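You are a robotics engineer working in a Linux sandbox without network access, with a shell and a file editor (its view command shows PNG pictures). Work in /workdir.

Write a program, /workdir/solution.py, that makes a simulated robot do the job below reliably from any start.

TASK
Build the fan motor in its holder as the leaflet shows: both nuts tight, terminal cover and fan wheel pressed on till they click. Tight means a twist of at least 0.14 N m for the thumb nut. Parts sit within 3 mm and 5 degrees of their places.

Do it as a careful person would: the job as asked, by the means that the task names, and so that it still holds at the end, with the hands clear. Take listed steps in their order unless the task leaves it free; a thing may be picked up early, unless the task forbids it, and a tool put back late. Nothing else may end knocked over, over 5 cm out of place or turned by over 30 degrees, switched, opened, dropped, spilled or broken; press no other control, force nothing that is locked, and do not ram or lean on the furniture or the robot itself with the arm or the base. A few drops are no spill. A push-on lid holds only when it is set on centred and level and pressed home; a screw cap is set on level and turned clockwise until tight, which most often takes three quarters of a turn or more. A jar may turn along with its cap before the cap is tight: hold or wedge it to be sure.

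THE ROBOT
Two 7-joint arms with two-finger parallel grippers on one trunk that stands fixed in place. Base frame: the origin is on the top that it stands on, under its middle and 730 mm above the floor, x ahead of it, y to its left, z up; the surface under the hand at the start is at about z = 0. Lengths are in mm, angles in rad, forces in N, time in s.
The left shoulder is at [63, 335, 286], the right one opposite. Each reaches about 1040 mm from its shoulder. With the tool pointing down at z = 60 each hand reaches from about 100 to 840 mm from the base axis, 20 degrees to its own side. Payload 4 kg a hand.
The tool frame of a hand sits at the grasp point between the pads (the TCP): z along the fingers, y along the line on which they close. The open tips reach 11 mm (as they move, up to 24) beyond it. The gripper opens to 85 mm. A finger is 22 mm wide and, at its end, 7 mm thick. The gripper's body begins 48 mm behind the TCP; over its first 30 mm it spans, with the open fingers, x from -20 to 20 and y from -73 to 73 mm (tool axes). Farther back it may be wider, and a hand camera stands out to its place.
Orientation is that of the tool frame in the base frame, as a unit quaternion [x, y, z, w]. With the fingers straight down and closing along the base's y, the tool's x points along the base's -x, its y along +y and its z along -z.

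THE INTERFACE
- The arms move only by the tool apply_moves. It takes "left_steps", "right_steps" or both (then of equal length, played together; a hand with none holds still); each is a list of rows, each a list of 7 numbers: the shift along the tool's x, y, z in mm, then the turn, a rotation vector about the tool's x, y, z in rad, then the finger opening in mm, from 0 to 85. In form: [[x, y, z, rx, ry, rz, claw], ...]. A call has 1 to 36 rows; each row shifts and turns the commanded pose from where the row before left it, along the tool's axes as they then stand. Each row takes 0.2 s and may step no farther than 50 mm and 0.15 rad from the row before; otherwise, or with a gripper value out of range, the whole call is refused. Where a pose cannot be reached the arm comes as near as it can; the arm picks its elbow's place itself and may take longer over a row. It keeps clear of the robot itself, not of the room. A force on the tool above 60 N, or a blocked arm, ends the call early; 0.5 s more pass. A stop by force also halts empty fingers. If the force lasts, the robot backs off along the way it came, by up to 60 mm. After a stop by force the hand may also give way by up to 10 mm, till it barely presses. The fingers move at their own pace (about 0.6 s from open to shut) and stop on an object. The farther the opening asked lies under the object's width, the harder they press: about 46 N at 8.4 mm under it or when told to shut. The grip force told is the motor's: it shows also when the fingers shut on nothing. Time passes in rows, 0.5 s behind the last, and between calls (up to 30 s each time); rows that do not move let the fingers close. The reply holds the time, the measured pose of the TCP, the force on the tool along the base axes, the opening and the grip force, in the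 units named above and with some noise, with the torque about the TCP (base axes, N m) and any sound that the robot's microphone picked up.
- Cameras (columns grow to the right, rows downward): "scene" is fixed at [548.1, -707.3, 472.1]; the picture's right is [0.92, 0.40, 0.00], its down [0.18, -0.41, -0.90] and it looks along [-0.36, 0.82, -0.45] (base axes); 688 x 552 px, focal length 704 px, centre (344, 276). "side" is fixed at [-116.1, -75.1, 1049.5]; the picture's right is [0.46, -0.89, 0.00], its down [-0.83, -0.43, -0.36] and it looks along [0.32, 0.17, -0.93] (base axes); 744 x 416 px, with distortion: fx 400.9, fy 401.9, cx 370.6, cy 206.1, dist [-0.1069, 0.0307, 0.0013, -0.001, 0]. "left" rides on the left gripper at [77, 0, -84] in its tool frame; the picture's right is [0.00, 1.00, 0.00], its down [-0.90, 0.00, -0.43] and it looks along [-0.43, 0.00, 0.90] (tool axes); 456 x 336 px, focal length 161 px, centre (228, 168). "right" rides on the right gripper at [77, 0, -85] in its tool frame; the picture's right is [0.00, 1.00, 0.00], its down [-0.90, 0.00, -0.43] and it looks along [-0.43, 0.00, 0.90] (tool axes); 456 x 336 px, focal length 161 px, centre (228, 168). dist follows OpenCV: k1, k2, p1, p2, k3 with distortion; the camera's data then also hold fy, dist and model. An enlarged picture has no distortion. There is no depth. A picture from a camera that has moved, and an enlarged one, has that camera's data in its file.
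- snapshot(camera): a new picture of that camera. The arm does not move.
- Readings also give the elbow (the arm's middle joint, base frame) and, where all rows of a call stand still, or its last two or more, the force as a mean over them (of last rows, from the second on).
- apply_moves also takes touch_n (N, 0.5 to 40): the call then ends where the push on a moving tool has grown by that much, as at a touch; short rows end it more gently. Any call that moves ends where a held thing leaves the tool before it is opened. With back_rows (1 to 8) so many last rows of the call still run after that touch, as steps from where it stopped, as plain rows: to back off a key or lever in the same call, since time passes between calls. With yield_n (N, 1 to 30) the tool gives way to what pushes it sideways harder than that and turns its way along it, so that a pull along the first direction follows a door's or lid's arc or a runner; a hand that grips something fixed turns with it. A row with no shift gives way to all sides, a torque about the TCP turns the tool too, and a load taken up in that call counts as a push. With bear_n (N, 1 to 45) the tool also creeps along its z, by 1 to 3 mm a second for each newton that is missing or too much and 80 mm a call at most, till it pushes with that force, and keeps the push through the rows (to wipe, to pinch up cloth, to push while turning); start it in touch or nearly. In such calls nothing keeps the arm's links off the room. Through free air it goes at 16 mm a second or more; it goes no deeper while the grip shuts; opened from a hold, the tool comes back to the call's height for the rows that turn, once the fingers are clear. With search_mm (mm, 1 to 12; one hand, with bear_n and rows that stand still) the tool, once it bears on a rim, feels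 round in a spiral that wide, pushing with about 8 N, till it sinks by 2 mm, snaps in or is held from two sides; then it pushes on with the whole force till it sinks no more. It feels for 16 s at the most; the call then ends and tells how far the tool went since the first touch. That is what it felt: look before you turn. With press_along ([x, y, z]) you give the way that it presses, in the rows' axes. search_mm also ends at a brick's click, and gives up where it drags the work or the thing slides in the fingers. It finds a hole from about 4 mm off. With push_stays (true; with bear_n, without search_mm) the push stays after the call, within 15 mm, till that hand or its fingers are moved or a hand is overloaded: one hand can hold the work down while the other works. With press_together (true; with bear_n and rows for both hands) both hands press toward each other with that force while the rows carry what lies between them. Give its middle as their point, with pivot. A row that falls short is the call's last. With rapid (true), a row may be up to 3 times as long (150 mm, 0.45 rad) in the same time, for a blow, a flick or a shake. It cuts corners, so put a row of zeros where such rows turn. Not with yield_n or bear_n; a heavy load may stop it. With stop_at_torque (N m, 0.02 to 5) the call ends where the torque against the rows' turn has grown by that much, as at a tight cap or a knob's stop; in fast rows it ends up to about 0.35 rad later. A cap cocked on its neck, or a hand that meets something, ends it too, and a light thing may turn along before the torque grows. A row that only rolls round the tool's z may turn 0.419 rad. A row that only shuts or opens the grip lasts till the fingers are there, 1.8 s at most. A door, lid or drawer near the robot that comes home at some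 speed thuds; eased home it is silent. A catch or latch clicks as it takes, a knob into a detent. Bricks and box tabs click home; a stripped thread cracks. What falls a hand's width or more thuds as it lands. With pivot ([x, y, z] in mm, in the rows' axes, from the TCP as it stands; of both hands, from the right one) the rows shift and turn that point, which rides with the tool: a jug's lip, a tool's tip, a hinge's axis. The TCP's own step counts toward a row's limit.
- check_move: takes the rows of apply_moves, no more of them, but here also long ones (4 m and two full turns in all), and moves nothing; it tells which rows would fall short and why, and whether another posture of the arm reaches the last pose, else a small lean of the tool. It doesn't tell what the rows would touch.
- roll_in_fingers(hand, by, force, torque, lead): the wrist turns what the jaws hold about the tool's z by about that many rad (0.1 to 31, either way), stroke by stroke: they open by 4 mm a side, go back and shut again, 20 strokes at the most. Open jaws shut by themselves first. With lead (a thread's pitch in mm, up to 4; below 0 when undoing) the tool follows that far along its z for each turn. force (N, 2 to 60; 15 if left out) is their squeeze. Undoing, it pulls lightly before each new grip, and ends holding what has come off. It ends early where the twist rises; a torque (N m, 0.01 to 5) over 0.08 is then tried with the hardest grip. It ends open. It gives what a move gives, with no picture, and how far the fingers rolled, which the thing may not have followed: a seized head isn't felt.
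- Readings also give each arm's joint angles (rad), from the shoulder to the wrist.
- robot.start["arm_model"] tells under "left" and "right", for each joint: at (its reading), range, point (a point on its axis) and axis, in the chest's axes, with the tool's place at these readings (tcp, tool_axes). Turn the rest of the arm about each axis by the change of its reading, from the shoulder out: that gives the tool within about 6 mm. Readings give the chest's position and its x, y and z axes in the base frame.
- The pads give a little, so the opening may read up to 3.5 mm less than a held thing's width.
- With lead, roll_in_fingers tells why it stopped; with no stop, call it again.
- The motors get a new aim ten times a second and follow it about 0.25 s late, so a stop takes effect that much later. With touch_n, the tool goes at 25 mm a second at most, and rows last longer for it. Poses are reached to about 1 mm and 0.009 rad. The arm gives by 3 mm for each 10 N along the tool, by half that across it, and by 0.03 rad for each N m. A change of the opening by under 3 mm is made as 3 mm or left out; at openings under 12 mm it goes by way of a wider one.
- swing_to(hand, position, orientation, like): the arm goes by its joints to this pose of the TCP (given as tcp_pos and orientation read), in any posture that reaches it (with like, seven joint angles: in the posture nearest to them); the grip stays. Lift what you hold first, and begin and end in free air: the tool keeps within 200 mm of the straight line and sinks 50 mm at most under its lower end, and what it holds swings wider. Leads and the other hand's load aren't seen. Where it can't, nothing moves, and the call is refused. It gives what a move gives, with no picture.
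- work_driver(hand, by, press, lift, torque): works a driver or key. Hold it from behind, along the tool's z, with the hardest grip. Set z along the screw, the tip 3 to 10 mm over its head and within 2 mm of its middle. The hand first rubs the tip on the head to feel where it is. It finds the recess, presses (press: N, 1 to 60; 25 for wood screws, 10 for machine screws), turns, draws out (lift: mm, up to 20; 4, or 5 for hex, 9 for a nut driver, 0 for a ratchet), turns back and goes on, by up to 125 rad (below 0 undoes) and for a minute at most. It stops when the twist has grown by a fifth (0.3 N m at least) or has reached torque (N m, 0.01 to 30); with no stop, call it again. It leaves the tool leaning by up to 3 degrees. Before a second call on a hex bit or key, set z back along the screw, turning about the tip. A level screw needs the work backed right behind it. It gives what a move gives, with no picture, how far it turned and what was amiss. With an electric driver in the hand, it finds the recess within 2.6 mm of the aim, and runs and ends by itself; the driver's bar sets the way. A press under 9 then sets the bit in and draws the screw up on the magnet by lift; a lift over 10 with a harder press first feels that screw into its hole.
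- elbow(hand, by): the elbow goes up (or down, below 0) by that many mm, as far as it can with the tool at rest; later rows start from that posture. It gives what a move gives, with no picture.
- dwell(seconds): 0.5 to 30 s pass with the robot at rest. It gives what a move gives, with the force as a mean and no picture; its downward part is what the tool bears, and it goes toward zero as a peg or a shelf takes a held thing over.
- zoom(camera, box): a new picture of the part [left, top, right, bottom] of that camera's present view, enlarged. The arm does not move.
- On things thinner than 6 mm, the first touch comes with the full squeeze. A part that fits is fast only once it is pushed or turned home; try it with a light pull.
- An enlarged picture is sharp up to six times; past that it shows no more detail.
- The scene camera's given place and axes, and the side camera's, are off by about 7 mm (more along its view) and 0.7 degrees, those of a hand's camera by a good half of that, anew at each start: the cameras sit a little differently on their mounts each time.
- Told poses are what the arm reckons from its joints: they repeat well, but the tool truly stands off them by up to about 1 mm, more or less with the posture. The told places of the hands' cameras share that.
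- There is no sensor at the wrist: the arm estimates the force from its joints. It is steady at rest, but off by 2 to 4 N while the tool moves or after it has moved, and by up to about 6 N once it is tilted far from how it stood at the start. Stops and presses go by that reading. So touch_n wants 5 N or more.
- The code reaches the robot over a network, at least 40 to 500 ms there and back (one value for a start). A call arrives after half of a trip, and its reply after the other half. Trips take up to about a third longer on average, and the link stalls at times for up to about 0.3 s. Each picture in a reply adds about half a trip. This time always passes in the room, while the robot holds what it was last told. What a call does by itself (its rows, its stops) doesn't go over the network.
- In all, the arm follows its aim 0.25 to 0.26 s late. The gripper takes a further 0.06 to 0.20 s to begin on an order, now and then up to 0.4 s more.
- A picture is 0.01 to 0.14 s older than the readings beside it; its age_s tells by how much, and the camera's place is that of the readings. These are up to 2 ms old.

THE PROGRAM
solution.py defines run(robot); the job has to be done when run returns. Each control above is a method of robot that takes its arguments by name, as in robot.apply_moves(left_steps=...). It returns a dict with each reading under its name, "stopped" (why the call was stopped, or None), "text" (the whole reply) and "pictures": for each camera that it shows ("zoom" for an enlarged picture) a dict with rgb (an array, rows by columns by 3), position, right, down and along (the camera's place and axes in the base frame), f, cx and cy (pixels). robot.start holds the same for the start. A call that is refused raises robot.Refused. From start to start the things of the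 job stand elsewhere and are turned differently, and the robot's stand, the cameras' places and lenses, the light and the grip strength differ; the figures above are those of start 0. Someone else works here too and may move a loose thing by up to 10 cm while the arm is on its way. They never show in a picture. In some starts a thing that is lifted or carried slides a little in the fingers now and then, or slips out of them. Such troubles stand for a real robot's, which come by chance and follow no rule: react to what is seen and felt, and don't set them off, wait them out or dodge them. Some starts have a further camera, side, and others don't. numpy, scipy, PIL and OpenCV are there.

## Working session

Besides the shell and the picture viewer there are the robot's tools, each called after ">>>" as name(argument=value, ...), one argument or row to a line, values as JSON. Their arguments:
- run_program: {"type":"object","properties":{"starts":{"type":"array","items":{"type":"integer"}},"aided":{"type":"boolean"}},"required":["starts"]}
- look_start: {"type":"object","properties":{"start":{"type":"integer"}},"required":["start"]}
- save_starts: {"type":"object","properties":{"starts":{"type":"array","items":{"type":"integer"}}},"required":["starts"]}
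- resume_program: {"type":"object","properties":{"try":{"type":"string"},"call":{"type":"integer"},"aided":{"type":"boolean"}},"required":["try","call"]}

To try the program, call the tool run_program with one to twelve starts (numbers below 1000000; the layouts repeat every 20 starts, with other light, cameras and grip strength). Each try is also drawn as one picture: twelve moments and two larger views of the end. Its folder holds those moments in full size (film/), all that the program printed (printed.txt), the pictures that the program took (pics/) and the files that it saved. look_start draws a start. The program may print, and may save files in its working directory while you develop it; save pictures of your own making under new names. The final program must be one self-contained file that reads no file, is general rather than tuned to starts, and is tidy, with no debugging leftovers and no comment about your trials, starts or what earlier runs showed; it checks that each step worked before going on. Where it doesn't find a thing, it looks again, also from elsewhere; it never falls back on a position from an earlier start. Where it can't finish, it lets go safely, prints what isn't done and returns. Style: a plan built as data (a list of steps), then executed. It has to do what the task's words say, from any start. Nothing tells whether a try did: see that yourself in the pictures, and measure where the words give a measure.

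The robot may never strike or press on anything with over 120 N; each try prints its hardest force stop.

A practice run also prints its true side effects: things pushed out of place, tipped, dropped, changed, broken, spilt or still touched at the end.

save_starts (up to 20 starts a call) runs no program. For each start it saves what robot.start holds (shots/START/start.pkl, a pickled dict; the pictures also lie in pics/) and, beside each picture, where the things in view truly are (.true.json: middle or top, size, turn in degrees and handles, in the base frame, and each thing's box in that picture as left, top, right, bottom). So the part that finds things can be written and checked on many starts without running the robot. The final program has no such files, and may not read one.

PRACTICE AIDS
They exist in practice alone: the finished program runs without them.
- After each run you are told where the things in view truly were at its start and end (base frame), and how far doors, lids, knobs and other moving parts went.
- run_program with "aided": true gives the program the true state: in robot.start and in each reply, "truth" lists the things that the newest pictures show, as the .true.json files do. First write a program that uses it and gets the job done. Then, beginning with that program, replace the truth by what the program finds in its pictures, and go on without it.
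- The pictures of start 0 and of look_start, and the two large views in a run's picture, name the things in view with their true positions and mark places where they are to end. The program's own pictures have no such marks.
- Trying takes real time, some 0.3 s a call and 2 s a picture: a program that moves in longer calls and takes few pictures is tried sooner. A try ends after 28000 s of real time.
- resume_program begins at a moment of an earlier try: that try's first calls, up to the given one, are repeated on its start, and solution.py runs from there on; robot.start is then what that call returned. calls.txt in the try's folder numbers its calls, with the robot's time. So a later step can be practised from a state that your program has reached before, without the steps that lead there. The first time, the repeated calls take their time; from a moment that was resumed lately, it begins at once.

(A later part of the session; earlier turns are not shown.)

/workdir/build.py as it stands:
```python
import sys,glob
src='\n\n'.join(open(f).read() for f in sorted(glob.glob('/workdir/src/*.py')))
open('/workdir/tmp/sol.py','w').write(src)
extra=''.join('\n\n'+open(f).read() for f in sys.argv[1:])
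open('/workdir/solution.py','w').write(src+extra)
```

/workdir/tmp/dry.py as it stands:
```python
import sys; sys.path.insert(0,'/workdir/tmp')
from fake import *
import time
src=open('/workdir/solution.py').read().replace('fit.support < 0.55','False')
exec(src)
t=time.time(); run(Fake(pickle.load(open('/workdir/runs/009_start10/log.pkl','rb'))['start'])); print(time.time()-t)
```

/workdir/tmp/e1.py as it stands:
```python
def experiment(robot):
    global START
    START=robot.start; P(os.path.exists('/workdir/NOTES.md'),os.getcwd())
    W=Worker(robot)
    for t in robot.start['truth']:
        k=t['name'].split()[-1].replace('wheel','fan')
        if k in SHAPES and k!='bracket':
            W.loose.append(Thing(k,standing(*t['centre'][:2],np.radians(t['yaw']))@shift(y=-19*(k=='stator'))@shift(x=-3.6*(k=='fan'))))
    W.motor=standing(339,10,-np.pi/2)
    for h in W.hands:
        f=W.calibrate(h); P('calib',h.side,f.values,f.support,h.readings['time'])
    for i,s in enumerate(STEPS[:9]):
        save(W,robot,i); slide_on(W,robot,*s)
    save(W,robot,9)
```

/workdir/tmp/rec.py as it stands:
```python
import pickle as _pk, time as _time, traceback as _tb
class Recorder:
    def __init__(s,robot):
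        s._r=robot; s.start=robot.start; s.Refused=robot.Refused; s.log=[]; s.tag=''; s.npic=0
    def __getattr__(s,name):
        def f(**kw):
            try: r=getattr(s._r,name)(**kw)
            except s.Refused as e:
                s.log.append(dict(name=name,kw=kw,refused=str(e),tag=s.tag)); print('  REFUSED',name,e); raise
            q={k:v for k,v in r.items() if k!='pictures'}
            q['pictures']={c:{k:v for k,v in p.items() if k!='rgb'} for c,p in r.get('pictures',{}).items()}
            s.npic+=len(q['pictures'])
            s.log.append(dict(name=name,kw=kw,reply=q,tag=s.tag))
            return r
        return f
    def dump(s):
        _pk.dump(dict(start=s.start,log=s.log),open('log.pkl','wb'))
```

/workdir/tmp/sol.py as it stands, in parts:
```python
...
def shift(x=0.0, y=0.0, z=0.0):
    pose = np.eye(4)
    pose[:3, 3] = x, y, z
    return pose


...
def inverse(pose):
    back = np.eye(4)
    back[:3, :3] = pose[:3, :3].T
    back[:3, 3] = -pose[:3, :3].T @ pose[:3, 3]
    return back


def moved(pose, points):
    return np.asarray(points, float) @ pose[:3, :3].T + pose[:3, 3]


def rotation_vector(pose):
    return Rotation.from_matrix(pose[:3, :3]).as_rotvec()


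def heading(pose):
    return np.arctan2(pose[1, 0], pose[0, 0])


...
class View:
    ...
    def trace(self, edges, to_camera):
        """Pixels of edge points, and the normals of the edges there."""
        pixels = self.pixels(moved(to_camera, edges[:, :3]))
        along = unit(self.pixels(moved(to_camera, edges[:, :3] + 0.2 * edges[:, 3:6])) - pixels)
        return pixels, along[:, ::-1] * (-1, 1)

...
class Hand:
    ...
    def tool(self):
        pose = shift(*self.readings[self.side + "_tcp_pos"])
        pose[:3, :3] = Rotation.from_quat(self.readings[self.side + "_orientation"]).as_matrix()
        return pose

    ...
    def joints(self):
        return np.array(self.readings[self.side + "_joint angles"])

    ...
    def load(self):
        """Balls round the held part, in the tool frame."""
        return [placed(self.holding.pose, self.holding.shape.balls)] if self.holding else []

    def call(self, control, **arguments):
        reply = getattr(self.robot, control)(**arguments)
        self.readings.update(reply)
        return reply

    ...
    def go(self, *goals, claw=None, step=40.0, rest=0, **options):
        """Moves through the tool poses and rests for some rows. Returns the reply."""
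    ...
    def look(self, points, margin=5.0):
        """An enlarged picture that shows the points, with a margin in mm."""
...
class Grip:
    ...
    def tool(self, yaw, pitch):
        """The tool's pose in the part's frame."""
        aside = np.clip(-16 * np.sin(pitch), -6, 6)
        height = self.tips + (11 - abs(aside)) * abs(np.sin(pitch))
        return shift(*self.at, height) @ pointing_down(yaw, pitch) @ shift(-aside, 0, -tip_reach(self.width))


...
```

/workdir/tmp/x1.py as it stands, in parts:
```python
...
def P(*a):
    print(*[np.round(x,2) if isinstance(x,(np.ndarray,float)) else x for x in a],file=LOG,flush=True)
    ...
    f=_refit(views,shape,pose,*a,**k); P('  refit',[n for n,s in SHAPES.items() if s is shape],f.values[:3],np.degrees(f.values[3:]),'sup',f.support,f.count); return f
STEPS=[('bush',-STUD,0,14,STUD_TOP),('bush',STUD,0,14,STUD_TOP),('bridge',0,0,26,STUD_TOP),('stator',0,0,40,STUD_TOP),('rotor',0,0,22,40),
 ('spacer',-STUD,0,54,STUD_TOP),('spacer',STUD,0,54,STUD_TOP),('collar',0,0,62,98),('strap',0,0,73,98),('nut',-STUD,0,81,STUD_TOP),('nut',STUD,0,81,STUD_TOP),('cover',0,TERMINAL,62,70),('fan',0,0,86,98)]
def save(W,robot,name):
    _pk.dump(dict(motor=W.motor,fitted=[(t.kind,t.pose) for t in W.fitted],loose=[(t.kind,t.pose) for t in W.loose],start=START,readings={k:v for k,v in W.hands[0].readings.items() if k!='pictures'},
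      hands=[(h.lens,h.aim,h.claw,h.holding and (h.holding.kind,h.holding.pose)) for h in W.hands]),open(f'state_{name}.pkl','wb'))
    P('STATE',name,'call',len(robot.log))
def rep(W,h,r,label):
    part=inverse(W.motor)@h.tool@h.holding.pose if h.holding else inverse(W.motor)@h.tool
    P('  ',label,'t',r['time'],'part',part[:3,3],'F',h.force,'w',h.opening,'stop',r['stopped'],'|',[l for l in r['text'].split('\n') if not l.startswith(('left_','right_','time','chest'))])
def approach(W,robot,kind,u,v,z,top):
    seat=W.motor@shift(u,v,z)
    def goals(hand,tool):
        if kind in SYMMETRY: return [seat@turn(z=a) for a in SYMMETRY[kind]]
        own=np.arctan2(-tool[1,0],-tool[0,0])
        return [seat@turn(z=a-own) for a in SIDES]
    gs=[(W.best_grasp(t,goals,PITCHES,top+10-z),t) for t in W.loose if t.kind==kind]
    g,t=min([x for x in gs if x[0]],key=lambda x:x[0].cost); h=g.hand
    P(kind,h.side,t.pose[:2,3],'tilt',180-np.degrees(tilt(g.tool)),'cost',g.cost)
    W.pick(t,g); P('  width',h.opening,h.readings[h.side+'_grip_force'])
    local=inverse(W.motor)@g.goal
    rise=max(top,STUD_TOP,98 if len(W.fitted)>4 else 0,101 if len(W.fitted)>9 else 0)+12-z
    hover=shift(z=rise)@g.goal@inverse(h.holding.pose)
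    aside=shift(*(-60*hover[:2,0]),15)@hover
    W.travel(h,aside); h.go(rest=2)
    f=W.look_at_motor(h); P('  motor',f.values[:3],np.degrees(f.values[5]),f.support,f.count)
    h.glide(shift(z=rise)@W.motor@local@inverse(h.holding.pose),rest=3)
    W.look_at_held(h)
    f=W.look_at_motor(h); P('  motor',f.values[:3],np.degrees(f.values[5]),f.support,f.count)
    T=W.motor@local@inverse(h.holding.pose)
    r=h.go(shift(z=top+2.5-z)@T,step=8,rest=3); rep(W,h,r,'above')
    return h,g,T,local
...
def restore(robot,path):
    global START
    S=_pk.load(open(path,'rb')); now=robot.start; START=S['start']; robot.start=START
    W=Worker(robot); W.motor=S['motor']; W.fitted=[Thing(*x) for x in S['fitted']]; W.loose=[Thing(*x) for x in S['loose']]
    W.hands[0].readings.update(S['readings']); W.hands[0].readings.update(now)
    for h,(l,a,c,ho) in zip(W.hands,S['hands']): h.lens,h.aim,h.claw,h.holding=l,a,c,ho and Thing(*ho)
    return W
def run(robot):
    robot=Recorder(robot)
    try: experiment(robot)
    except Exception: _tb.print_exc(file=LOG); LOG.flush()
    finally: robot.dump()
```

>>> run_program(
  starts=[10],
  aided=true,
)

```text
start 10: the program ran to its end; ended at 428 s after 238 calls; force stops 0; side effects: none; picture: runs/010_start10/film.png
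truly, at the start (base frame, mm): rubber bush middle [327.0, 224.0, 6.0], turned -124.0 degrees; blue spacer middle [137.0, -177.0, 10.0], turned -90.0 degrees; rubber bush middle [355.0, 355.0, 6.0], turned -118.0 degrees; blue spacer middle [321.0, -100.0, 10.0], turned -117.0 degrees; grey bearing bridge middle [498.0, 95.0, 7.0], turned -89.0 degrees; stator middle [454.0, 228.0, 15.0], turned -80.0 degrees; rotor middle [218.0, 226.0, 38.0], turned 160.0 degrees; orange thrust collar middle [494.0, -142.0, 4.0], turned 16.0 degrees; gold bearing strap middle [218.0, -229.0, 6.0], turned 135.0 degrees; thumb nut middle [283.0, -171.0, 10.0], turned -88.0 degrees; thumb nut middle [213.0, -4.0, 10.0], turned 77.0 degrees; terminal cover middle [260.0, -122.0, 7.0], turned -95.0 degrees; fan wheel middle [420.0, -253.0, 24.0], turned 79.0 degrees; fuse carton middle [639.0, -310.0, 18.0], turned -84.0 degrees; blue microswitch middle [418.0, -425.0, 6.0], turned -82.0 degrees; leaflet middle [649.0, 0.0, 133.0], turned -94.0 degrees
truly, at the end (base frame, mm): rubber bush middle [340.0, -18.0, 20.0], turned -170.0 degrees; blue spacer middle [340.0, -18.0, 63.0], turned -15.0 degrees; rubber bush middle [339.0, 39.0, 20.0], turned -163.0 degrees; blue spacer middle [340.0, 39.0, 63.0], turned -114.0 degrees; grey bearing bridge middle [339.0, 11.0, 33.0], turned -90.0 degrees; stator middle [358.0, 11.0, 55.0], turned -90.0 degrees; rotor middle [339.0, 11.0, 62.0], turned 134.0 degrees; orange thrust collar middle [339.0, 11.0, 68.0], turned 27.0 degrees; gold bearing strap middle [339.0, 11.0, 78.0], turned 90.0 degrees; thumb nut middle [283.0, -171.0, 10.0], turned -88.0 degrees; thumb nut middle [213.0, -4.0, 10.0], turned 77.0 degrees; terminal cover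 middle [260.0, -122.0, 7.0], turned -95.0 degrees; fan wheel middle [420.0, -253.0, 24.0], turned 79.0 degrees; fan bracket middle [354.0, 11.0, 49.0], turned -90.0 degrees; leaflet middle [649.0, 0.0, 133.0], turned -94.0 degrees
```

```bash
cd /workdir
cut -c1-210 runs/010_start10/trace.txt | sed "s/| \[\]//"
```

```text
True /workdir/runs/010_start10
calib left [ 0.65  1.06  0.27 -0.   -0.   -0.    0.09 -0.36  0.    0.    0.   -0.  ] 0.93 46.4
calib right [-6.62 -3.02  0.21 -0.   -0.01  0.01 -0.13  1.91  0.    0.    0.    0.  ] 0.9 81.5
STATE 0 call 32
bush left [355. 355.] tilt 0.0 cost 0.25
  refit ['bush'] [ 0.5  -0.27  0.  ] [0. 0. 0.] sup 0.98 96
  refit ['bush'] [-0.17  0.23  0.  ] [0. 0. 0.] sup 0.75 81
  width 14.8 7.6
  motor [ 0.37 -1.9   0.09] -0.14 0.96 346
  refit ['bush'] [ 0.04 -0.03 -0.01] [-0.01  0.    0.  ] sup 0.6 50
  motor [-0.56 -0.06  0.07] 0.03 0.88 277
   above t 110.9 part [-28.    -0.86  94.04] F [ 0.7 -1.1  0.8] w 14.8 stop None | ["left joints allow a turn about the tool's z of: [6.283, -1.745]"]
   enter t 113.3 part [-27.8   -0.56  87.14] F [-0.2 -0.1  0.9] w 14.8 stop None | ["left joints allow a turn about the tool's z of: [6.283, -1.745]"]
   slide t 118.6 part [-28.18  -0.26  17.74] F [-0.2 -0.2  0.4] w 15.6 stop None | ["left joints allow a turn about the tool's z of: [6.283, -1.745]"]
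   seat t 120.8 part [-28.5   -0.76  14.84] F [0.  0.7 2. ] w 15.6 stop stopped in row 7 (left hand): the force on the tool changed by as much as was asked; the commanded pose now lies on the row's line, as far
  refit ['bush'] [ 0.35  0.05 -0.19] [-0.09 -0.07  0.  ] sup 0.81 55
  truth [('rubber bush', [338.0, 38.0, 20.0], 0, [14.0, 26.0])]
STATE 1 call 55
bush left [327. 224.] tilt 0.0 cost 0.29
  refit ['bush'] [0.22 0.38 0.  ] [0. 0. 0.] sup 0.93 96
  refit ['bush'] [-0.34 -0.12  0.  ] [0. 0. 0.] sup 0.7 81
  width 14.8 7.3
  motor [ 0.18 -0.3   0.09] 0.11 0.94 345
  refit ['bush'] [ 0.06 -0.09 -0.  ] [-0.  0.  0.] sup 0.49 50
  motor [ 0.04 -0.    0.16] -0.0 0.94 344
   above t 145.0 part [28.07 -0.22 94.08] F [ 0.5 -0.2  1.9] w 14.8 stop None | ["left joints allow a turn about the tool's z of: [6.283, -1.571]"]
   enter t 147.3 part [27.97 -0.32 86.78] F [-0.4  0.6  1.8] w 14.8 stop None | ["left joints allow a turn about the tool's z of: [6.283, -1.571]"]
   slide t 149.6 part [28.11  0.12 72.38] F [-1.7  0.1  1.2] w 15.1 stop stopped in row 8 (left hand): the force on the tool changed by as much as was asked; the commanded pose now lies on the row's line, as fa
  refit ['bush'] [ 0.07  0.07 -0.51] [-0.01  0.04  0.  ] sup 0.81 52
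  truth [('rubber bush', [339.0, -18.0, 20.0], 0, [14.0, 26.0]), ('rubber bush', [338.0, 38.0, 20.0], 0, [14.0, 26.0])]
STATE 2 call 76
bridge left [498.  95.] tilt 0.0 cost 0.05
  refit ['bridge'] [ 0.46 -0.77  0.  ] [ 0.    0.   -0.26] sup 0.9 354
  refit ['bridge'] [0.01 0.29 0.  ] [ 0.    0.   -0.01] sup 0.73 234
  width 22.1 36.3
  motor [ 0.38 -0.11 -0.11] -0.0 0.95 335
  refit ['bridge'] [ 0.14 -0.04 -0.06] [ 0.   -0.03  0.04] sup 0.87 210
  motor [-0.49 -0.37 -0.3 ] -0.05 0.9 268
   above t 172.5 part [-0.28 -0.64 93.84] F [-0.9  0.4  1.2] w 22.1 stop None | ["left joints allow a turn about the tool's z of: [6.283, -1.745]"]
   enter t 174.8 part [ 0.32 -0.04 86.94] F [-1.7  0.2  1.4] w 22.1 stop None | ["left joints allow a turn about the tool's z of: [6.283, -1.745]"]
   slide t 179.3 part [-0.08 -0.24 29.84] F [-1.5 -0.3  1. ] w 22.1 stop None | ["left joints allow a turn about the tool's z of: [6.283, -1.745]"]
   seat t 181.8 part [ 0.02 -0.34 25.94] F [-0.8 -0.1  2.3] w 22.1 stop stopped in row 8 (left hand): the force on the tool changed by as much as was asked; the commanded pose now lies on the row's line, as far
  refit ['bridge'] [ 0.25 -0.18 -0.6 ] [-0.04  0.04 -0.29] sup 0.95 306
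  truth [('grey bearing bridge', [338.0, 10.0, 33.0], 0, [26.0, 40.0])]
STATE 3 call 98
stator left [435.29 224.7 ] tilt 0.0 cost 0.1
  refit ['stator'] [0.7  0.58 0.  ] [0.   0.   0.33] sup 0.91 378
  refit ['stator'] [-0.07 -0.03  0.  ] [0. 0. 0.] sup 0.85 309
  width 72.0 39.6
  motor [ 0.17 -0.1  -0.04] 0.01 0.91 295
  refit ['stator'] [ 0.04 -0.3  -0.21] [0.07 0.01 0.1 ] sup 0.91 270
  motor [-0.04  0.1  -0.08] -0.08 0.99 146
   above t 213.8 part [ 0.33 -0.17 94.39] F [-0.5  1.1 -4.7] w 72.0 stop None | ["left joints allow a turn about the tool's z of: [4.887, -3.316]"]
   enter t 216.1 part [ 0.23 -0.27 87.19] F [-1.1  0.4 -3.4] w 72.0 stop None | ["left joints allow a turn about the tool's z of: [4.887, -3.316]"]
   slide t 219.8 part [ 0.23 -0.37 44.39] F [-0.5 -1.1 -4. ] w 72.0 stop None | ["left joints allow a turn about the tool's z of: [4.887, -3.316]"]
   seat t 222.4 part [-0.07 -0.27 40.09] F [ 0.   0.9 -4. ] w 72.0 stop stopped in row 9 (left hand): the force on the tool changed by as much as was asked; the commanded pose now lies on the row's line, as far
  refit ['stator'] [ 0.37 -0.79 -0.54] [0.06 0.12 0.05] sup 0.97 349
  truth [('stator', [356.0, 10.0, 55.0], 0, [40.0, 70.0])]
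STATE 4 call 122
rotor right [218. 226.] tilt 0.0 cost 0.66
  refit ['rotor'] [-2.13 -0.05  0.  ] [0. 0. 0.] sup 0.77 251
  refit ['rotor'] [-0.01  0.31  0.  ] [0. 0. 0.] sup 0.81 167
  width 14.8 36.5
  motor [-0.11  2.22  0.22] 0.12 0.99 252
  refit ['rotor'] [ 0.01 -0.35  0.  ] [-0.01 -0.01  0.  ] sup 0.83 124
  motor [ 0.18 -0.26  0.03] 0.0 0.96 190
   above t 256.2 part [-0.08 -0.32 42.87] F [-1.8  0.1  0.7] w 14.8 stop None | ["right joints allow a turn about the tool's z of: [1.571, -6.283]"]
   enter t 258.5 part [ 0.29 -0.22 35.87] F [-1.3  1.3  0.7] w 14.8 stop None | ["right joints allow a turn about the tool's z of: [1.571, -6.283]"]
   slide t 259.8 part [ 0.49 -0.42 26.07] F [-2.   1.7 -0.3] w 14.8 stop None | ["right joints allow a turn about the tool's z of: [1.571, -6.283]"]
   seat t 262.1 part [ 0.39 -0.32 23.27] F [-2.8  0.3  1.2] w 14.8 stop stopped in row 8 (right hand): the force on the tool changed by as much as was asked; the commanded pose now lies on the row's line, as fa
  refit ['rotor'] [0.38 0.14 1.1 ] [0.05 0.25 0.  ] sup 0.92 192
  truth [('rotor', [338.0, 10.0, 62.0], 0, [24.0, 100.0])]
STATE 5 call 145
spacer right [ 321. -100.] tilt 0.0 cost 0.13
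  refit ['spacer'] [-0.17  1.13  0.  ] [0. 0. 0.] sup 0.95 165
  refit ['spacer'] [0.41 0.22 0.  ] [0. 0. 0.] sup 0.9 117
  width 12.0 27.8
  motor [-0.51  0.19 -0.29] -0.07 0.96 271
  refit ['spacer'] [-0.33 -0.02 -0.01] [-0.02  0.01  0.  ] sup 0.73 84
  motor [0.49 0.11 0.12] 0.09 0.97 241
   above t 287.6 part [-27.98   0.56  94.33] F [-2.5  1.7  0.2] w 12.0 stop None | ["right joints allow a turn about the tool's z of: [1.571, -6.283]"]
   enter t 290.2 part [-27.68   0.06  90.63] F [-1.3 -0.8 -0.5] w 12.0 stop stopped in row 8 (right hand): the force on the tool changed by as much as was asked; the commanded pose now lies on the row's line, a
   search t 309.7 part [-28.6    0.82  53.13] F [-6.2 -0.8  9. ] w 11.5 stop None | ["right joints allow a turn about the tool's z of: [1.571, -6.283]", 'the right tool went since the first touch: [0.7, 0.4, -0
   slide t 310.9 part [-27.88   1.02  53.23] F [-3.2  2.7 -0.4] w 11.5 stop None | ["right joints allow a turn about the tool's z of: [1.571, -6.283]"]
   seat t 312.6 part [-27.88   1.12  53.13] F [-4.4  1.8 -0.3] w 11.5 stop stopped in row 5 (right hand): the force on the tool changed by as much as was asked; the commanded pose now lies on the row's line, as
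  refit ['spacer'] [-0.69  0.94  0.05] [0.14 0.45 0.  ] sup 0.85 134
  truth [('blue spacer', [340.0, 39.0, 63.0], 0, [54.0, 73.0])]
STATE 6 call 169
spacer left [ 137. -177.] tilt 0.0 cost 0.42
  refit ['spacer'] [-0.07 -0.61  0.  ] [0. 0. 0.] sup 0.93 164
  refit ['spacer'] [-0.2   0.48  0.  ] [0. 0. 0.] sup 0.82 96
  width 12.4 36.5
  motor [-0.31 -1.01  0.37] -0.09 1.0 246
  refit ['spacer'] [ 0.23 -0.18 -0.02] [-0.02  0.01  0.  ] sup 0.66 75
  motor [ 0.11 -0.19 -0.03] -0.05 1.0 224
   above t 342.0 part [28.37  0.08 94.09] F [0.2 0.3 0.2] w 12.4 stop None | ["left joints allow a turn about the tool's z of: [6.283, -1.571]"]
   enter t 344.4 part [28.37  0.08 87.19] F [-0.9  0.6  2. ] w 12.4 stop None | ["left joints allow a turn about the tool's z of: [6.283, -1.571]"]
   slide t 346.6 part [28.27  0.28 72.89] F [0.1 0.2 1.6] w 12.4 stop stopped in row 8 (left hand): the force on the tool changed by as much as was asked; the commanded pose now lies on the row's line, as far a
  refit ['spacer'] [ 0.25  0.4  -0.42] [-0.09 -0.24  0.  ] sup 0.89 134
  truth [('blue spacer', [340.0, -18.0, 63.0], 0, [54.0, 73.0]), ('blue spacer', [340.0, 39.0, 63.0], 0, [54.0, 73.0])]
STATE 7 call 191
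collar right [ 494. -142.] tilt 0.0 cost 0.02
  refit ['collar'] [ 0.87 -1.71  0.  ] [0. 0. 0.] sup 0.92 152
  refit ['collar'] [-0.17 -0.45  0.  ] [0. 0. 0.] sup 0.89 144
  width 14.4 27.9
  motor [-0.74  1.96 -0.31] 0.14 1.0 238
  refit ['collar'] [ 0.31  0.23 -0.  ] [-0.  0.  0.] sup 0.8 119
  motor [ 0.66 -0.18  0.19] -0.0 0.99 171
   above t 375.5 part [ -0.54  -0.42 100.42] F [-1.4  2.4  0.5] w 14.4 stop None | ["right joints allow a turn about the tool's z of: [1.571, -6.283]"]
   enter t 377.9 part [-0.44 -0.12 93.32] F [-1.1  0.9  1. ] w 14.4 stop None | ["right joints allow a turn about the tool's z of: [1.571, -6.283]"]
   slide t 380.4 part [-0.74 -0.02 65.92] F [-2.3  1.8  3. ] w 14.4 stop None | ["right joints allow a turn about the tool's z of: [1.571, -6.283]"]
   seat t 382.8 part [-0.54  0.18 63.52] F [-1.5  1.6  1.1] w 14.4 stop stopped in row 9 (right hand): the force on the tool changed by as much as was asked; the commanded pose now lies on the row's line, as fa
  refit ['collar'] [0.51 0.72 1.08] [ 0.22 -0.17  0.  ] sup 0.8 115
  truth [('orange thrust collar', [339.0, 11.0, 68.0], 0, [64.0, 72.0])]
STATE 8 call 214
strap left [ 218. -229.] tilt 0.0 cost 0.75
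  refit ['strap'] [0.35 0.2  0.  ] [ 0.    0.   -0.21] sup 0.96 258
  refit ['strap'] [0.03 0.29 0.  ] [0.   0.   0.01] sup 0.89 182
  width 22.1 35.2
  motor [-0.27 -1.78  0.06] -0.08 0.99 245
  refit ['strap'] [ 0.05  0.08 -0.07] [ 0.   -0.   -0.04] sup 0.93 157
  motor [ 0.32  0.12 -0.25] -0.03 1.0 154
   above t 417.6 part [  0.19  -0.01 100.15] F [-0.3  0.   0.8] w 22.1 stop None | ["left joints allow a turn about the tool's z of: [3.316, -4.887]"]
   enter t 419.9 part [ 0.03  0.05 93.55] F [-0.5  0.   1.7] w 22.1 stop None | ["left joints allow a turn about the tool's z of: [3.316, -4.887]"]
   slide t 421.8 part [ 0.13 -0.05 76.95] F [-0.9 -1.3  1.6] w 22.1 stop None | ["left joints allow a turn about the tool's z of: [3.316, -4.887]"]
   seat t 424.4 part [-0.05  0.15 72.85] F [-0.8  1.3  1.1] w 22.1 stop stopped in row 9 (left hand): the force on the tool changed by as much as was asked; the commanded pose now lies on the row's line, as far
  refit ['strap'] [ 0.2   0.01 -0.46] [-0.05  0.24  0.17] sup 0.97 209
  truth [('gold bearing strap', [339.0, 11.0, 78.0], 0, [73.0, 84.0])]
STATE 9 call 238
```

View /workdir/runs/010_start10/film.png

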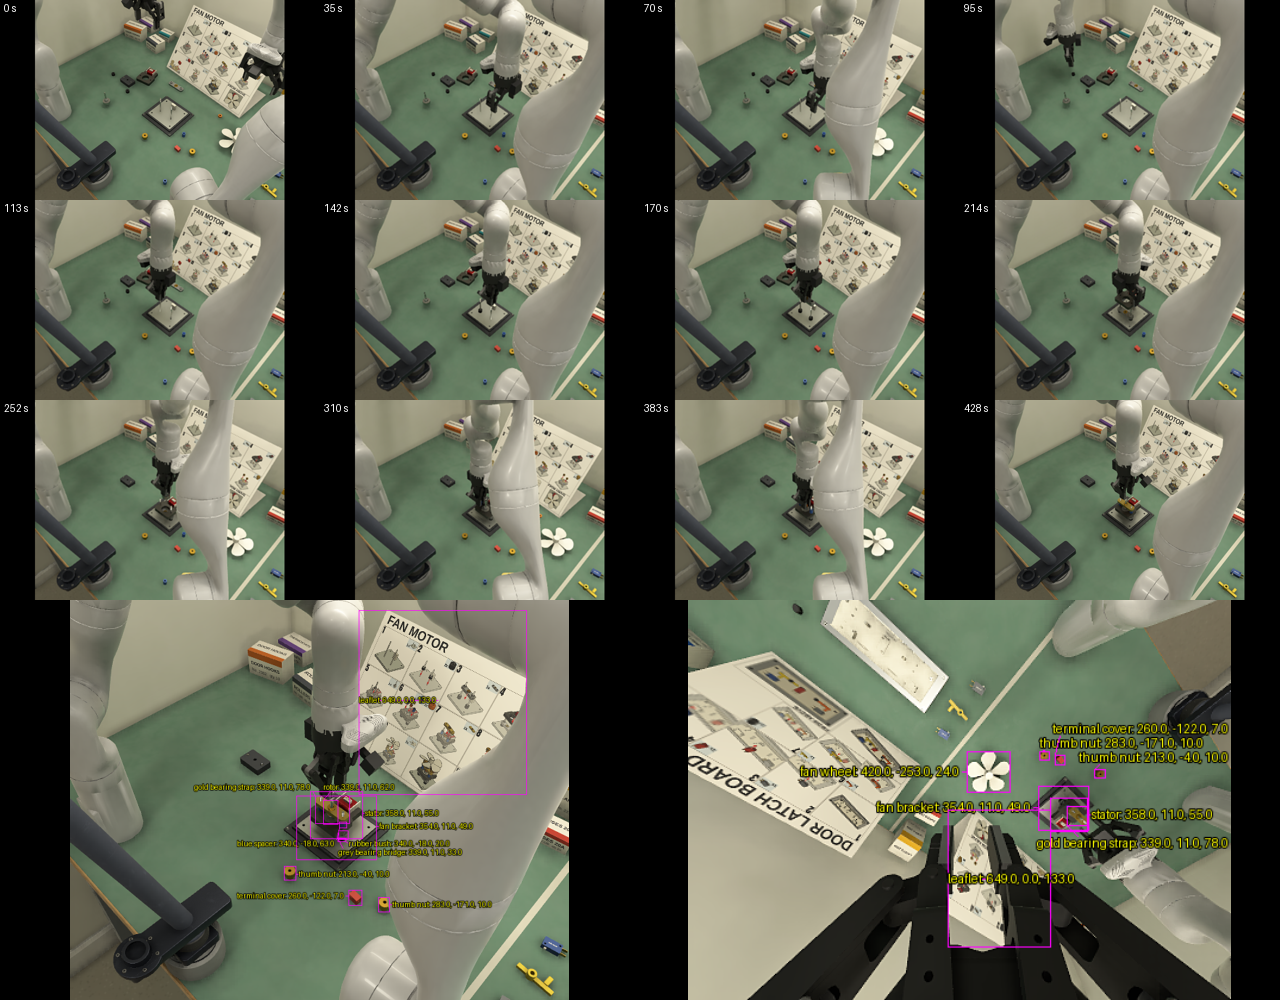

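```bash
cd /workdir && sed -i "s/('rotor',0,0,22,40)/('rotor',0,0,24,40)/; s/('collar',0,0,62,98),('strap',0,0,73,98)/('collar',0,0,64,100),('strap',0,0,73,100)/; s/('fan',0,0,86,98)/('fan',0,0,86,100)/; s/98 if len/100 if len/; s/not l.startswith(('left_','right_','time','chest'))/not l.startswith(('left_','right_','time','chest','left joints','right joints','stopped in'))/" tmp/x1.py && cat > tmp/e2.py <<'EOF'
def tr(h,kind):
    h.look(moved(h.tool,[[0,0,24],[0,0,40]]),25)
    P('  truth',[(t['name'],t['centre'],t['yaw'],t['tilt'],t['foot_top_z']) for t in h.readings.get('truth',[]) if kind in t['name'] and t['centre'][2]>15])
def experiment(robot):
    W=restore(robot,'/workdir/runs/010_start10/state_9.pkl')
    h,g,T,local=approach(W,robot,*STEPS[9])
    save(W,robot,'9a')
    r=h.go(shift(z=-1)@T,step=0.7,touch_n=6); rep(W,h,r,'enter'); tr(h,'nut')
    r=h.go(rest=4,bear_n=5); rep(W,h,r,'bear'); tr(h,'nut')
    save(W,robot,'9b')
    for k in range(4):
        r=h.call('roll_in_fingers',hand=h.side,by=6.28 if k<2 else 25,force=15,torque=0.2,lead=1.0); rep(W,h,r,'roll'); tr(h,'nut')
        P('  rel',rotation_vector(inverse(T)@h.tool),h.joints)
        save(W,robot,f'9c{k}')
EOF
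python build.py tmp/rec.py tmp/x1.py tmp/e2.py; tail -3 runs/010_start10/calls.txt | cut -c1-200
```

```text
236 425.9 s apply_moves
237 427.8 s apply_moves
238 428.0 s zoom
```

>>> resume_program(
  try="010_start10",
  call=238,
  aided=true,
)

```text
start 10: the program ran to its end; ended at 648 s after 28 calls; force stops 0; side effects: none; picture: runs/011_start10/film.png
truly, at the start (base frame, mm): rubber bush middle [327.0, 224.0, 6.0], turned -124.0 degrees; blue spacer middle [137.0, -177.0, 10.0], turned -90.0 degrees; rubber bush middle [355.0, 355.0, 6.0], turned -118.0 degrees; blue spacer middle [321.0, -100.0, 10.0], turned -117.0 degrees; grey bearing bridge middle [498.0, 95.0, 7.0], turned -89.0 degrees; stator middle [454.0, 228.0, 15.0], turned -80.0 degrees; rotor middle [218.0, 226.0, 38.0], turned 160.0 degrees; orange thrust collar middle [494.0, -142.0, 4.0], turned 16.0 degrees; gold bearing strap middle [218.0, -229.0, 6.0], turned 135.0 degrees; thumb nut middle [283.0, -171.0, 10.0], turned -88.0 degrees; thumb nut middle [213.0, -4.0, 10.0], turned 77.0 degrees; terminal cover middle [260.0, -122.0, 7.0], turned -95.0 degrees; fan wheel middle [420.0, -253.0, 24.0], turned 79.0 degrees; fuse carton middle [639.0, -310.0, 18.0], turned -84.0 degrees; blue microswitch middle [418.0, -425.0, 6.0], turned -82.0 degrees; leaflet middle [649.0, 0.0, 133.0], turned -94.0 degrees
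truly, at the end (base frame, mm): rubber bush middle [338.0, -18.0, 20.0], turned -171.0 degrees; blue spacer middle [338.0, -17.0, 63.0], turned -16.0 degrees; rubber bush middle [338.0, 38.0, 20.0], turned -163.0 degrees; blue spacer middle [338.0, 39.0, 63.0], turned -114.0 degrees; grey bearing bridge middle [338.0, 10.0, 33.0], turned -90.0 degrees; stator middle [357.0, 10.0, 55.0], turned -90.0 degrees; rotor middle [338.0, 10.0, 62.0], turned 149.0 degrees; orange thrust collar middle [338.0, 10.0, 68.0], turned 40.0 degrees; gold bearing strap middle [338.0, 10.0, 78.0], turned 90.0 degrees; thumb nut middle [283.0, -171.0, 10.0], turned -88.0 degrees; thumb nut middle [338.0, 38.0, 91.0], turned 75.0 degrees; terminal cover middle [260.0, -122.0, 7.0], turned -95.0 degrees; fan wheel middle [420.0, -253.0, 24.0], turned 79.0 degrees; fan bracket middle [353.0, 10.0, 49.0], turned -90.0 degrees; leaflet middle [649.0, 0.0, 133.0], turned -94.0 degrees
```

```bash
cd /workdir; cut -c1-420 runs/011_start10/trace.txt | sed "s/| \[\]//"; ls runs/011_start10 runs/011_start10/pics | tr '\n' ' '
```

```text
nut left [213.  -4.] tilt 0.0 cost 0.08
  refit ['nut'] [ 0.16 -0.05  0.  ] [0. 0. 0.] sup 0.79 113
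  refit ['nut'] [ 0.15 -0.03  0.  ] [0. 0. 0.] sup 0.7 106
  width 22.1 35.5
  motor [-0.51  0.    0.38] -0.01 1.0 237
  refit ['nut'] [-0.17  0.07  0.01] [0.01 0.02 0.  ] sup 0.61 104
  motor [ 0.35 -0.02 -0.33] 0.09 1.0 201
   above t 447.8 part [-28.03   0.04  94.57] F [0.1 0.1 1. ] w 22.1 stop None 
STATE 9a call 16
   enter t 452.2 part [-27.88   0.28  85.87] F [ 0.9 -0.4  0.3] w 22.1 stop stopped in row 18 (left hand): the force on the tool changed by as much as was asked; the commanded pose now lies on the row's line, as far along as the tool got 
  truth [('thumb nut', [339.0, 39.0, 96.0], 91.0, 0, [86.0, 106.0])]
   bear t 454.0 part [-27.88   0.28  85.87] F [0.1 0.4 4.5] w 22.1 stop None 
  truth [('thumb nut', [339.0, 39.0, 96.0], 91.0, 0, [86.0, 106.0])]
STATE 9b call 20
   roll t 486.0 part [-28.34  -0.17  84.77] F [0.  0.  0.2] w 32.9 stop None | ['fingers rolled: 6.283', 'strokes: 4']
  truth [('thumb nut', [339.0, 39.0, 95.0], 91.0, 0, [85.0, 105.0])]
  rel [-0.   -0.01 -0.  ] [ 0.64  0.49 -0.23  1.92  0.17  0.76  0.6 ]
STATE 9c0 call 22
   roll t 508.8 part [-28.12   0.07  83.37] F [-1.3 -0.2  1. ] w 32.9 stop None | ['fingers rolled: 6.283', 'strokes: 3']
  truth [('thumb nut', [339.0, 39.0, 94.0], 91.0, 0, [84.0, 104.0])]
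  rel [-0.01 -0.    3.14] [ 0.08  0.83 -1.2   1.9   0.9   1.08  3.05]
STATE 9c1 call 24
   roll t 579.1 part [-28.01  -0.03  81.97] F [-0.5  0.  -1.2] w 32.9 stop None | ['fingers rolled: 15.708', 'strokes: 6']
  truth [('thumb nut', [339.0, 39.0, 92.0], -89.0, 0, [82.0, 102.0])]
  rel [-0.01 -0.   -3.14] [ 0.06  0.86 -1.23  1.91  0.93  1.1   3.03]
STATE 9c2 call 26
   roll t 647.2 part [-27.09  -1.49  83.48] F [-1.7 -0.7  1. ] w 52.8 stop the twist at the wrist rose to the torque asked for | ['fingers rolled: 9.477', 'strokes: 6', 'stopped: the twist at the wrist rose to the torque asked for']
  truth [('thumb nut', [338.0, 38.0, 91.0], 75.0, 0, [81.0, 101.0])]
  rel [-0.02 -0.    0.28] [ 0.44  0.54 -0.52  1.9   0.35  0.81  0.71]
STATE 9c3 call 28
runs/011_start10: calls.txt film film.png log.pkl pics printed.txt solution.py state_9a.pkl state_9b.pkl state_9c0.pkl state_9c1.pkl state_9c2.pkl state_9c3.pkl trace.txt  runs/011_start10/pics: 275_zoom.json 275_zoom.png 278_zoom.json 278_zoom.png 281_zoom.json 281_zoom.png 287_zoom.json 287_zoom.png 289_zoom.json 289_zoom.png 290_zoom.json 290_zoom.png 294_zoom.json 294_zoom.png 296_zoom.json 296_zoom.png 299_zoom.json 299_zoom.png 301_zoom.json 301_zoom.png 304_zoom.json 304_zoom.png 307_zoom.json 307_zoom.png 
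```

```bash
cd /workdir
tail -5 runs/011_start10/calls.txt; cd tmp; python - <<'EOF'
import pickle
d=pickle.load(open('../runs/011_start10/log.pkl','rb'))
for i,e in enumerate(d['log'][14:]):
    r=e['reply']; print(i+15,e['name'],r['left_ft_torque'],r['left_joint angles'][6],r['left_grip_force'],r['left_tcp_pos'])
EOF
```

```text
262 509.0 s zoom
263 579.1 s roll_in_fingers
264 579.4 s zoom
265 647.2 s roll_in_fingers
266 647.4 s zoomTraceback (most recent call last):
  File "<stdin>", line 4, in <module>
KeyError: 'left_ft_torque'
```

```bash
cd /workdir/tmp; python - <<'EOF'
import pickle
d=pickle.load(open('../runs/011_start10/log.pkl','rb'))
for i,e in enumerate(d['log'][14:]):
    r=e['reply']
    if 'left_ft_torque' in r: print(i+15,e['name'],r['left_ft_torque'],r['left_joint angles'][6],r['left_grip_force'],r['left_tcp_pos'])
    else: print(i+15,list(r))
EOF
cd ..; cat > tmp/e3.py <<'EOF'
def tr(h,kind):
    h.look(moved(h.tool,[[0,0,24],[0,0,40]]),25)
    P('  truth',[(t['name'],t['centre'],t['yaw'],t['tilt']) for t in h.readings.get('truth',[]) if kind in t['name'] and t['centre'][2]>15])
def tq(h,r,label):
    P(label,'t',r['time'],'j7',h.joints[6],'T',np.array(r['left_ft_torque']),'F',h.force,'tcp',h.tool[:3,3],'w',h.opening,r['left_grip_force'],(r['stopped'] or '')[:90],[l for l in r['text'].split('\n') if not l.startswith(('left_','right_','time','chest','left joints','right joints','stopped in'))])
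def experiment(robot):
    W=restore(robot,'/workdir/runs/011_start10/state_9c2.pkl'); h=W.hands[0]; h.aim=h.tool
    def roll(a,rate,dz=0,rest=0,**o):
        n=int(np.ceil(abs(a)/rate)); rows=[[0,0,dz/n,0,0,a/n,h.claw]]*n+[[0,0,0,0,0,0,h.claw]]*rest
        r=h.call('apply_moves',left_steps=rows,**o); return r
    h.claw=27; tq(h,roll(0.01,.4,rest=2),'open27')
    tq(h,roll(-5.6,.4,rest=2),'back'); tr(h,'nut')
    h.claw=20.5; tq(h,roll(0.001,.4,rest=3),'grip')
    tq(h,roll(5.6,.4,rest=2,stop_at_torque=0.1),'fast'); tr(h,'nut')
    h.claw=27; tq(h,roll(0.001,.4,rest=3),'open')
    tq(h,roll(-5.6,.4,dz=0.7,rest=2),'back')
    h.claw=20.5; tq(h,roll(0.001,.4,rest=3),'grip')
    r=roll(3.5,.1,stop_at_torque=0.1); tq(h,r,'slow'); tr(h,'nut')
    if not r['stopped']: r=roll(1.5,.1,stop_at_torque=0.1); tq(h,r,'slow'); tr(h,'nut')
    for k in range(8): tq(h,roll(0.08,.04,rest=3),'step')
    tr(h,'nut')
    h.claw=10; tq(h,roll(0.001,.4,rest=3),'hard')
    for k in range(12):
        tq(h,roll(0.08,.04,rest=3),'step')
        if k%4==3: tr(h,'nut')
EOF
python build.py tmp/rec.py tmp/x1.py tmp/e3.py
```

```text
15 ['stopped', 'text', '2.60 times; it has an f, cx and cy of its own', 'truth', 'pictures']
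16 apply_moves [0.1, -0.11, 0.22] 0.787 35.8 [338.9, 38.3, 130.9]
17 apply_moves [0.04, 0.04, 0.22] 0.787 35.8 [339.2, 38.1, 122.2]
18 ['stopped', 'text', '4.68 times; it has an f, cx and cy of its own', 'truth', 'pictures']
19 apply_moves [0.07, 0.07, 0.21] 0.787 35.7 [339.2, 38.1, 122.2]
20 ['stopped', 'text', '4.68 times; it has an f, cx and cy of its own', 'truth', 'pictures']
21 roll_in_fingers [0.0, -0.09, 0.09] 0.597 0.1 [338.8, 38.3, 121.1]
22 ['stopped', 'text', '4.68 times; it has an f, cx and cy of its own', 'truth', 'pictures']
23 roll_in_fingers [0.12, -0.31, 0.14] 3.051 0.2 [338.8, 38.2, 119.7]
24 ['stopped', 'text', '4.68 times; it has an f, cx and cy of its own', 'truth', 'pictures']
25 roll_in_fingers [0.05, -0.19, 0.09] 3.033 0.0 [338.8, 38.4, 118.3]
26 ['stopped', 'text', '4.68 times; it has an f, cx and cy of its own', 'truth', 'pictures']
27 roll_in_fingers [0.25, -0.29, 0.02] 0.709 0.1 [338.1, 37.1, 119.8]
28 ['stopped', 'text', '4.68 times; it has an f, cx and cy of its own', 'truth', 'pictures']
```

>>> resume_program(
  try="011_start10",
  call=264,
  aided=true,
)

```text
start 10: the program ran to its end; ended at 637 s after 36 calls; force stops 0; side effects: fan nut1 is still touched; picture: runs/012_start10/film.png
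truly, at the start (base frame, mm): rubber bush middle [327.0, 224.0, 6.0], turned -124.0 degrees; blue spacer middle [137.0, -177.0, 10.0], turned -90.0 degrees; rubber bush middle [355.0, 355.0, 6.0], turned -118.0 degrees; blue spacer middle [321.0, -100.0, 10.0], turned -117.0 degrees; grey bearing bridge middle [498.0, 95.0, 7.0], turned -89.0 degrees; stator middle [454.0, 228.0, 15.0], turned -80.0 degrees; rotor middle [218.0, 226.0, 38.0], turned 160.0 degrees; orange thrust collar middle [494.0, -142.0, 4.0], turned 16.0 degrees; gold bearing strap middle [218.0, -229.0, 6.0], turned 135.0 degrees; thumb nut middle [283.0, -171.0, 10.0], turned -88.0 degrees; thumb nut middle [213.0, -4.0, 10.0], turned 77.0 degrees; terminal cover middle [260.0, -122.0, 7.0], turned -95.0 degrees; fan wheel middle [420.0, -253.0, 24.0], turned 79.0 degrees; fuse carton middle [639.0, -310.0, 18.0], turned -84.0 degrees; blue microswitch middle [418.0, -425.0, 6.0], turned -82.0 degrees; leaflet middle [649.0, 0.0, 133.0], turned -94.0 degrees
truly, at the end (base frame, mm): rubber bush middle [339.0, -17.0, 20.0], turned -171.0 degrees; blue spacer middle [338.0, -17.0, 63.0], turned -16.0 degrees; rubber bush middle [338.0, 39.0, 20.0], turned -163.0 degrees; blue spacer middle [338.0, 39.0, 64.0], turned -114.0 degrees; grey bearing bridge middle [338.0, 11.0, 33.0], turned -90.0 degrees; stator middle [357.0, 11.0, 55.0], turned -90.0 degrees; rotor middle [338.0, 11.0, 62.0], turned 134.0 degrees; orange thrust collar middle [339.0, 11.0, 68.0], turned 28.0 degrees; gold bearing strap middle [339.0, 11.0, 78.0], turned 90.0 degrees; thumb nut middle [283.0, -171.0, 10.0], turned -88.0 degrees; thumb nut middle [338.0, 39.0, 92.0], turned 153.0 degrees; terminal cover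 middle [260.0, -122.0, 7.0], turned -95.0 degrees; fan wheel middle [420.0, -253.0, 24.0], turned 79.0 degrees; fan bracket middle [353.0, 11.0, 49.0], turned -90.0 degrees; leaflet middle [649.0, 0.0, 133.0], turned -94.0 degrees; roller carton middle [639.0, 360.0, 28.0], turned -97.0 degrees
```

```bash
cd /workdir; cut -c1-260 runs/012_start10/trace.txt | sed "s/ \[\]$//"
```

```text
open27 t 580.9 j7 3.03 T [0.   0.11 0.17] F [ 0.6 -0.4 -0.1] tcp [338.6  38.7 117.9] w 26.8 0.1 
back t 586.3 j7 -0.78 T [ 0.02 -0.11  0.23] F [ 0.1 -1.   2.1] tcp [339.2  38.8 117.5] w 26.8 0.1 
  truth [('thumb nut', [339.0, 39.0, 92.0], -89.0, 0)]
grip t 588.2 j7 -0.78 T [ 0.25 -0.2   0.09] F [ 1.5 -3.1  1.1] tcp [339.   38.9 117.8] w 21.6 3.1 
fast t 589.8 j7 -0.48 T [ 0.08 -0.02  0.1 ] F [ 1.7  0.4 -0.2] tcp [339.7  39.  116.8] w 21.6 42.9 stopped in row 2 (left hand): the torque grew by the amount asked; the commanded pose is n
  truth [('thumb nut', [339.0, 39.0, 92.0], -115.0, 0)]
open t 591.7 j7 -0.48 T [0.04 0.06 0.06] F [0.8 0.2 0. ] tcp [339.4  38.9 116.7] w 27.1 0.0 
back t 595.6 j7 -3.06 T [-0.04 -0.31 -0.01] F [-0.3  0.3  2.3] tcp [339.5  40.  116.7] w 27.1 0.0  ['left hand out of reach, approached as far as the arm can: row 9 (row 9: joint 6, 7 at its end (1 is at the shoulder); short by 1.0 mm and 0.332 rad)']
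grip t 597.2 j7 -3.06 T [-0.02 -0.23  0.01] F [ 1.1 -3.   2.1] tcp [340.   39.3 116.7] w 21.6 4.5 
slow t 598.4 j7 -3.0 T [ 0.03 -0.25  0.16] F [-1.3  0.   0. ] tcp [340.   39.2 116.7] w 21.1 3.1 stopped in row 2 (left hand): the torque grew by the amount asked; the commanded pose is n
  truth [('thumb nut', [338.0, 39.0, 92.0], -116.0, 0)]
step t 600.4 j7 -2.94 T [-0.08  0.04  0.02] F [0.6 0.7 0.9] tcp [340.2  39.2 116.6] w 21.1 3.6 
step t 602.2 j7 -2.88 T [ 0.37 -0.36  0.  ] F [-1.5 -1.4  0. ] tcp [340.3  39.  116.5] w 21.1 3.4 
step t 603.9 j7 -2.82 T [ 0.1  -0.25  0.3 ] F [-1.4  0.   1.3] tcp [340.3  38.9 116.4] w 21.1 3.5 
step t 605.6 j7 -2.75 T [-0.25 -0.23  0.25] F [-1.1  0.9  0.7] tcp [340.3  38.8 116.4] w 21.1 3.8 
step t 607.4 j7 -2.67 T [-0.12 -0.1   0.14] F [0.  0.6 1.1] tcp [340.2  38.5 116.5] w 21.1 3.1 
step t 609.1 j7 -2.6 T [ 0.06 -0.18  0.19] F [ 1.9 -2.   0.4] tcp [340.   38.5 116.5] w 21.1 3.6 
step t 610.9 j7 -2.52 T [ 0.   -0.1   0.15] F [ 0.3 -3.6 -0.3] tcp [340.   38.3 116.5] w 21.1 4.2 
step t 612.6 j7 -2.44 T [-0.17 -0.17  0.02] F [-0.1 -3.5  1.1] tcp [339.9  38.2 116.5] w 21.1 3.7 
  truth [('thumb nut', [338.0, 39.0, 92.0], -152.0, 0)]
hard t 614.5 j7 -2.44 T [-0.17 -0.17  0.11] F [ 0.3 -3.5  1.8] tcp [339.9  38.2 116.5] w 21.1 42.5 
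step t 616.2 j7 -2.36 T [-0.2  -0.14  0.23] F [ 0.3 -2.8  1.5] tcp [339.9  38.1 116.5] w 21.1 42.1 
step t 617.9 j7 -2.29 T [ 0.   -0.1   0.15] F [ 0.4 -3.3  2.1] tcp [339.8  38.  116.5] w 21.1 42.3 
step t 619.6 j7 -2.21 T [0.24 0.11 0.13] F [ 0.5 -4.3  0.9] tcp [340.   38.1 116.8] w 21.1 41.8 
step t 621.4 j7 -2.13 T [-0.05 -0.05  0.26] F [ 0.2 -3.7  0.6] tcp [339.9  38.  116.8] w 21.1 42.3 
  truth [('thumb nut', [338.0, 39.0, 92.0], -170.0, 0)]
step t 623.5 j7 -2.06 T [ 0.37 -0.15  0.12] F [ 0.3 -5.3  1.3] tcp [339.8  37.9 116.8] w 21.1 42.1 
step t 625.2 j7 -1.98 T [-0.15 -0.19 -0.02] F [-0.3 -3.1  0.8] tcp [339.8  37.7 116.8] w 21.1 42.6 
step t 627.0 j7 -1.9 T [-0.07 -0.37  0.09] F [-1.6 -5.6  1.9] tcp [339.7  37.9 116.8] w 21.1 42.1 
step t 628.7 j7 -1.82 T [-0.23 -0.16  0.12] F [-1.3 -4.7 -0.1] tcp [339.5  37.6 116.8] w 21.1 42.8 
  truth [('thumb nut', [338.0, 39.0, 92.0], 171.0, 0)]
step t 630.8 j7 -1.75 T [ 0.08 -0.09  0.09] F [-1.  -5.2  0.9] tcp [339.5  37.6 116.8] w 21.1 42.5 
step t 632.6 j7 -1.68 T [ 0.17 -0.06  0.17] F [-0.1 -5.3  0.1] tcp [339.2  37.4 116.6] w 21.1 42.3 
step t 634.3 j7 -1.6 T [0.05 0.02 0.33] F [-1.3 -5.1  2. ] tcp [339.   37.3 116.5] w 21.1 42.6 
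step t 636.0 j7 -1.52 T [-0.06 -0.21  0.1 ] F [-1.8 -5.4  0. ] tcp [339.   37.2 116.5] w 21.1 42.2 
  truth [('thumb nut', [338.0, 39.0, 92.0], 153.0, 0)]
```

```bash
cd /workdir
cat > tmp/e4.py <<'EOF'
def tr(h,kind):
    h.look(moved(h.tool,[[0,0,24],[0,0,40]]),25)
    return [(t['centre'],t['yaw']) for t in h.readings.get('truth',[]) if kind in t['name'] and t['centre'][2]>15]
def extra(r): return [l for l in r['text'].split('\n') if not l.startswith(('left_','right_','time','chest','left joints','right joints','stopped in'))]
def experiment(robot):
    W=restore(robot,'/workdir/runs/011_start10/state_9c2.pkl'); h=W.hands[0]; h.aim=h.tool
    def roll(a,rate,dz=0,rest=0,**o):
        n=int(np.ceil(abs(a)/rate)); rows=[[0,0,dz/n,0,0,a/n,h.claw]]*n+[[0,0,0,0,0,0,h.claw]]*rest
        return h.call('apply_moves',left_steps=rows,**o)
    r=h.call('roll_in_fingers',hand='left',by=8.4,force=15,lead=0.8); P(extra(r),r['time'],h.joints,tr(h,'nut'))
    P('dwell',[h.call('dwell',seconds=3)['left_ft_torque'][2] for k in range(6)])
    h.aim=h.tool; h.claw=27; roll(0.001,.4,rest=2)
    roll(-1.0-h.joints[6],.3,rest=2); P(h.joints,h.tool[:3,3])
    h.claw=10; roll(0.001,.4,rest=4)
    for k in range(22):
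        r=roll(0.15 if k<6 else 0.1,.05,rest=1); e=extra(r)
        T=[h.call('dwell',seconds=0.5)['left_ft_torque'][2] for k in range(10)]
        P(k,'j7',h.joints[6],'yaw',float(np.degrees(heading(h.tool))),'T',float(np.mean(T)),float(np.std(T)),'F',h.force,tr(h,'nut'),e,r['stopped'])
EOF
python build.py tmp/rec.py tmp/x1.py tmp/e4.py
```

```text
(no output)
```

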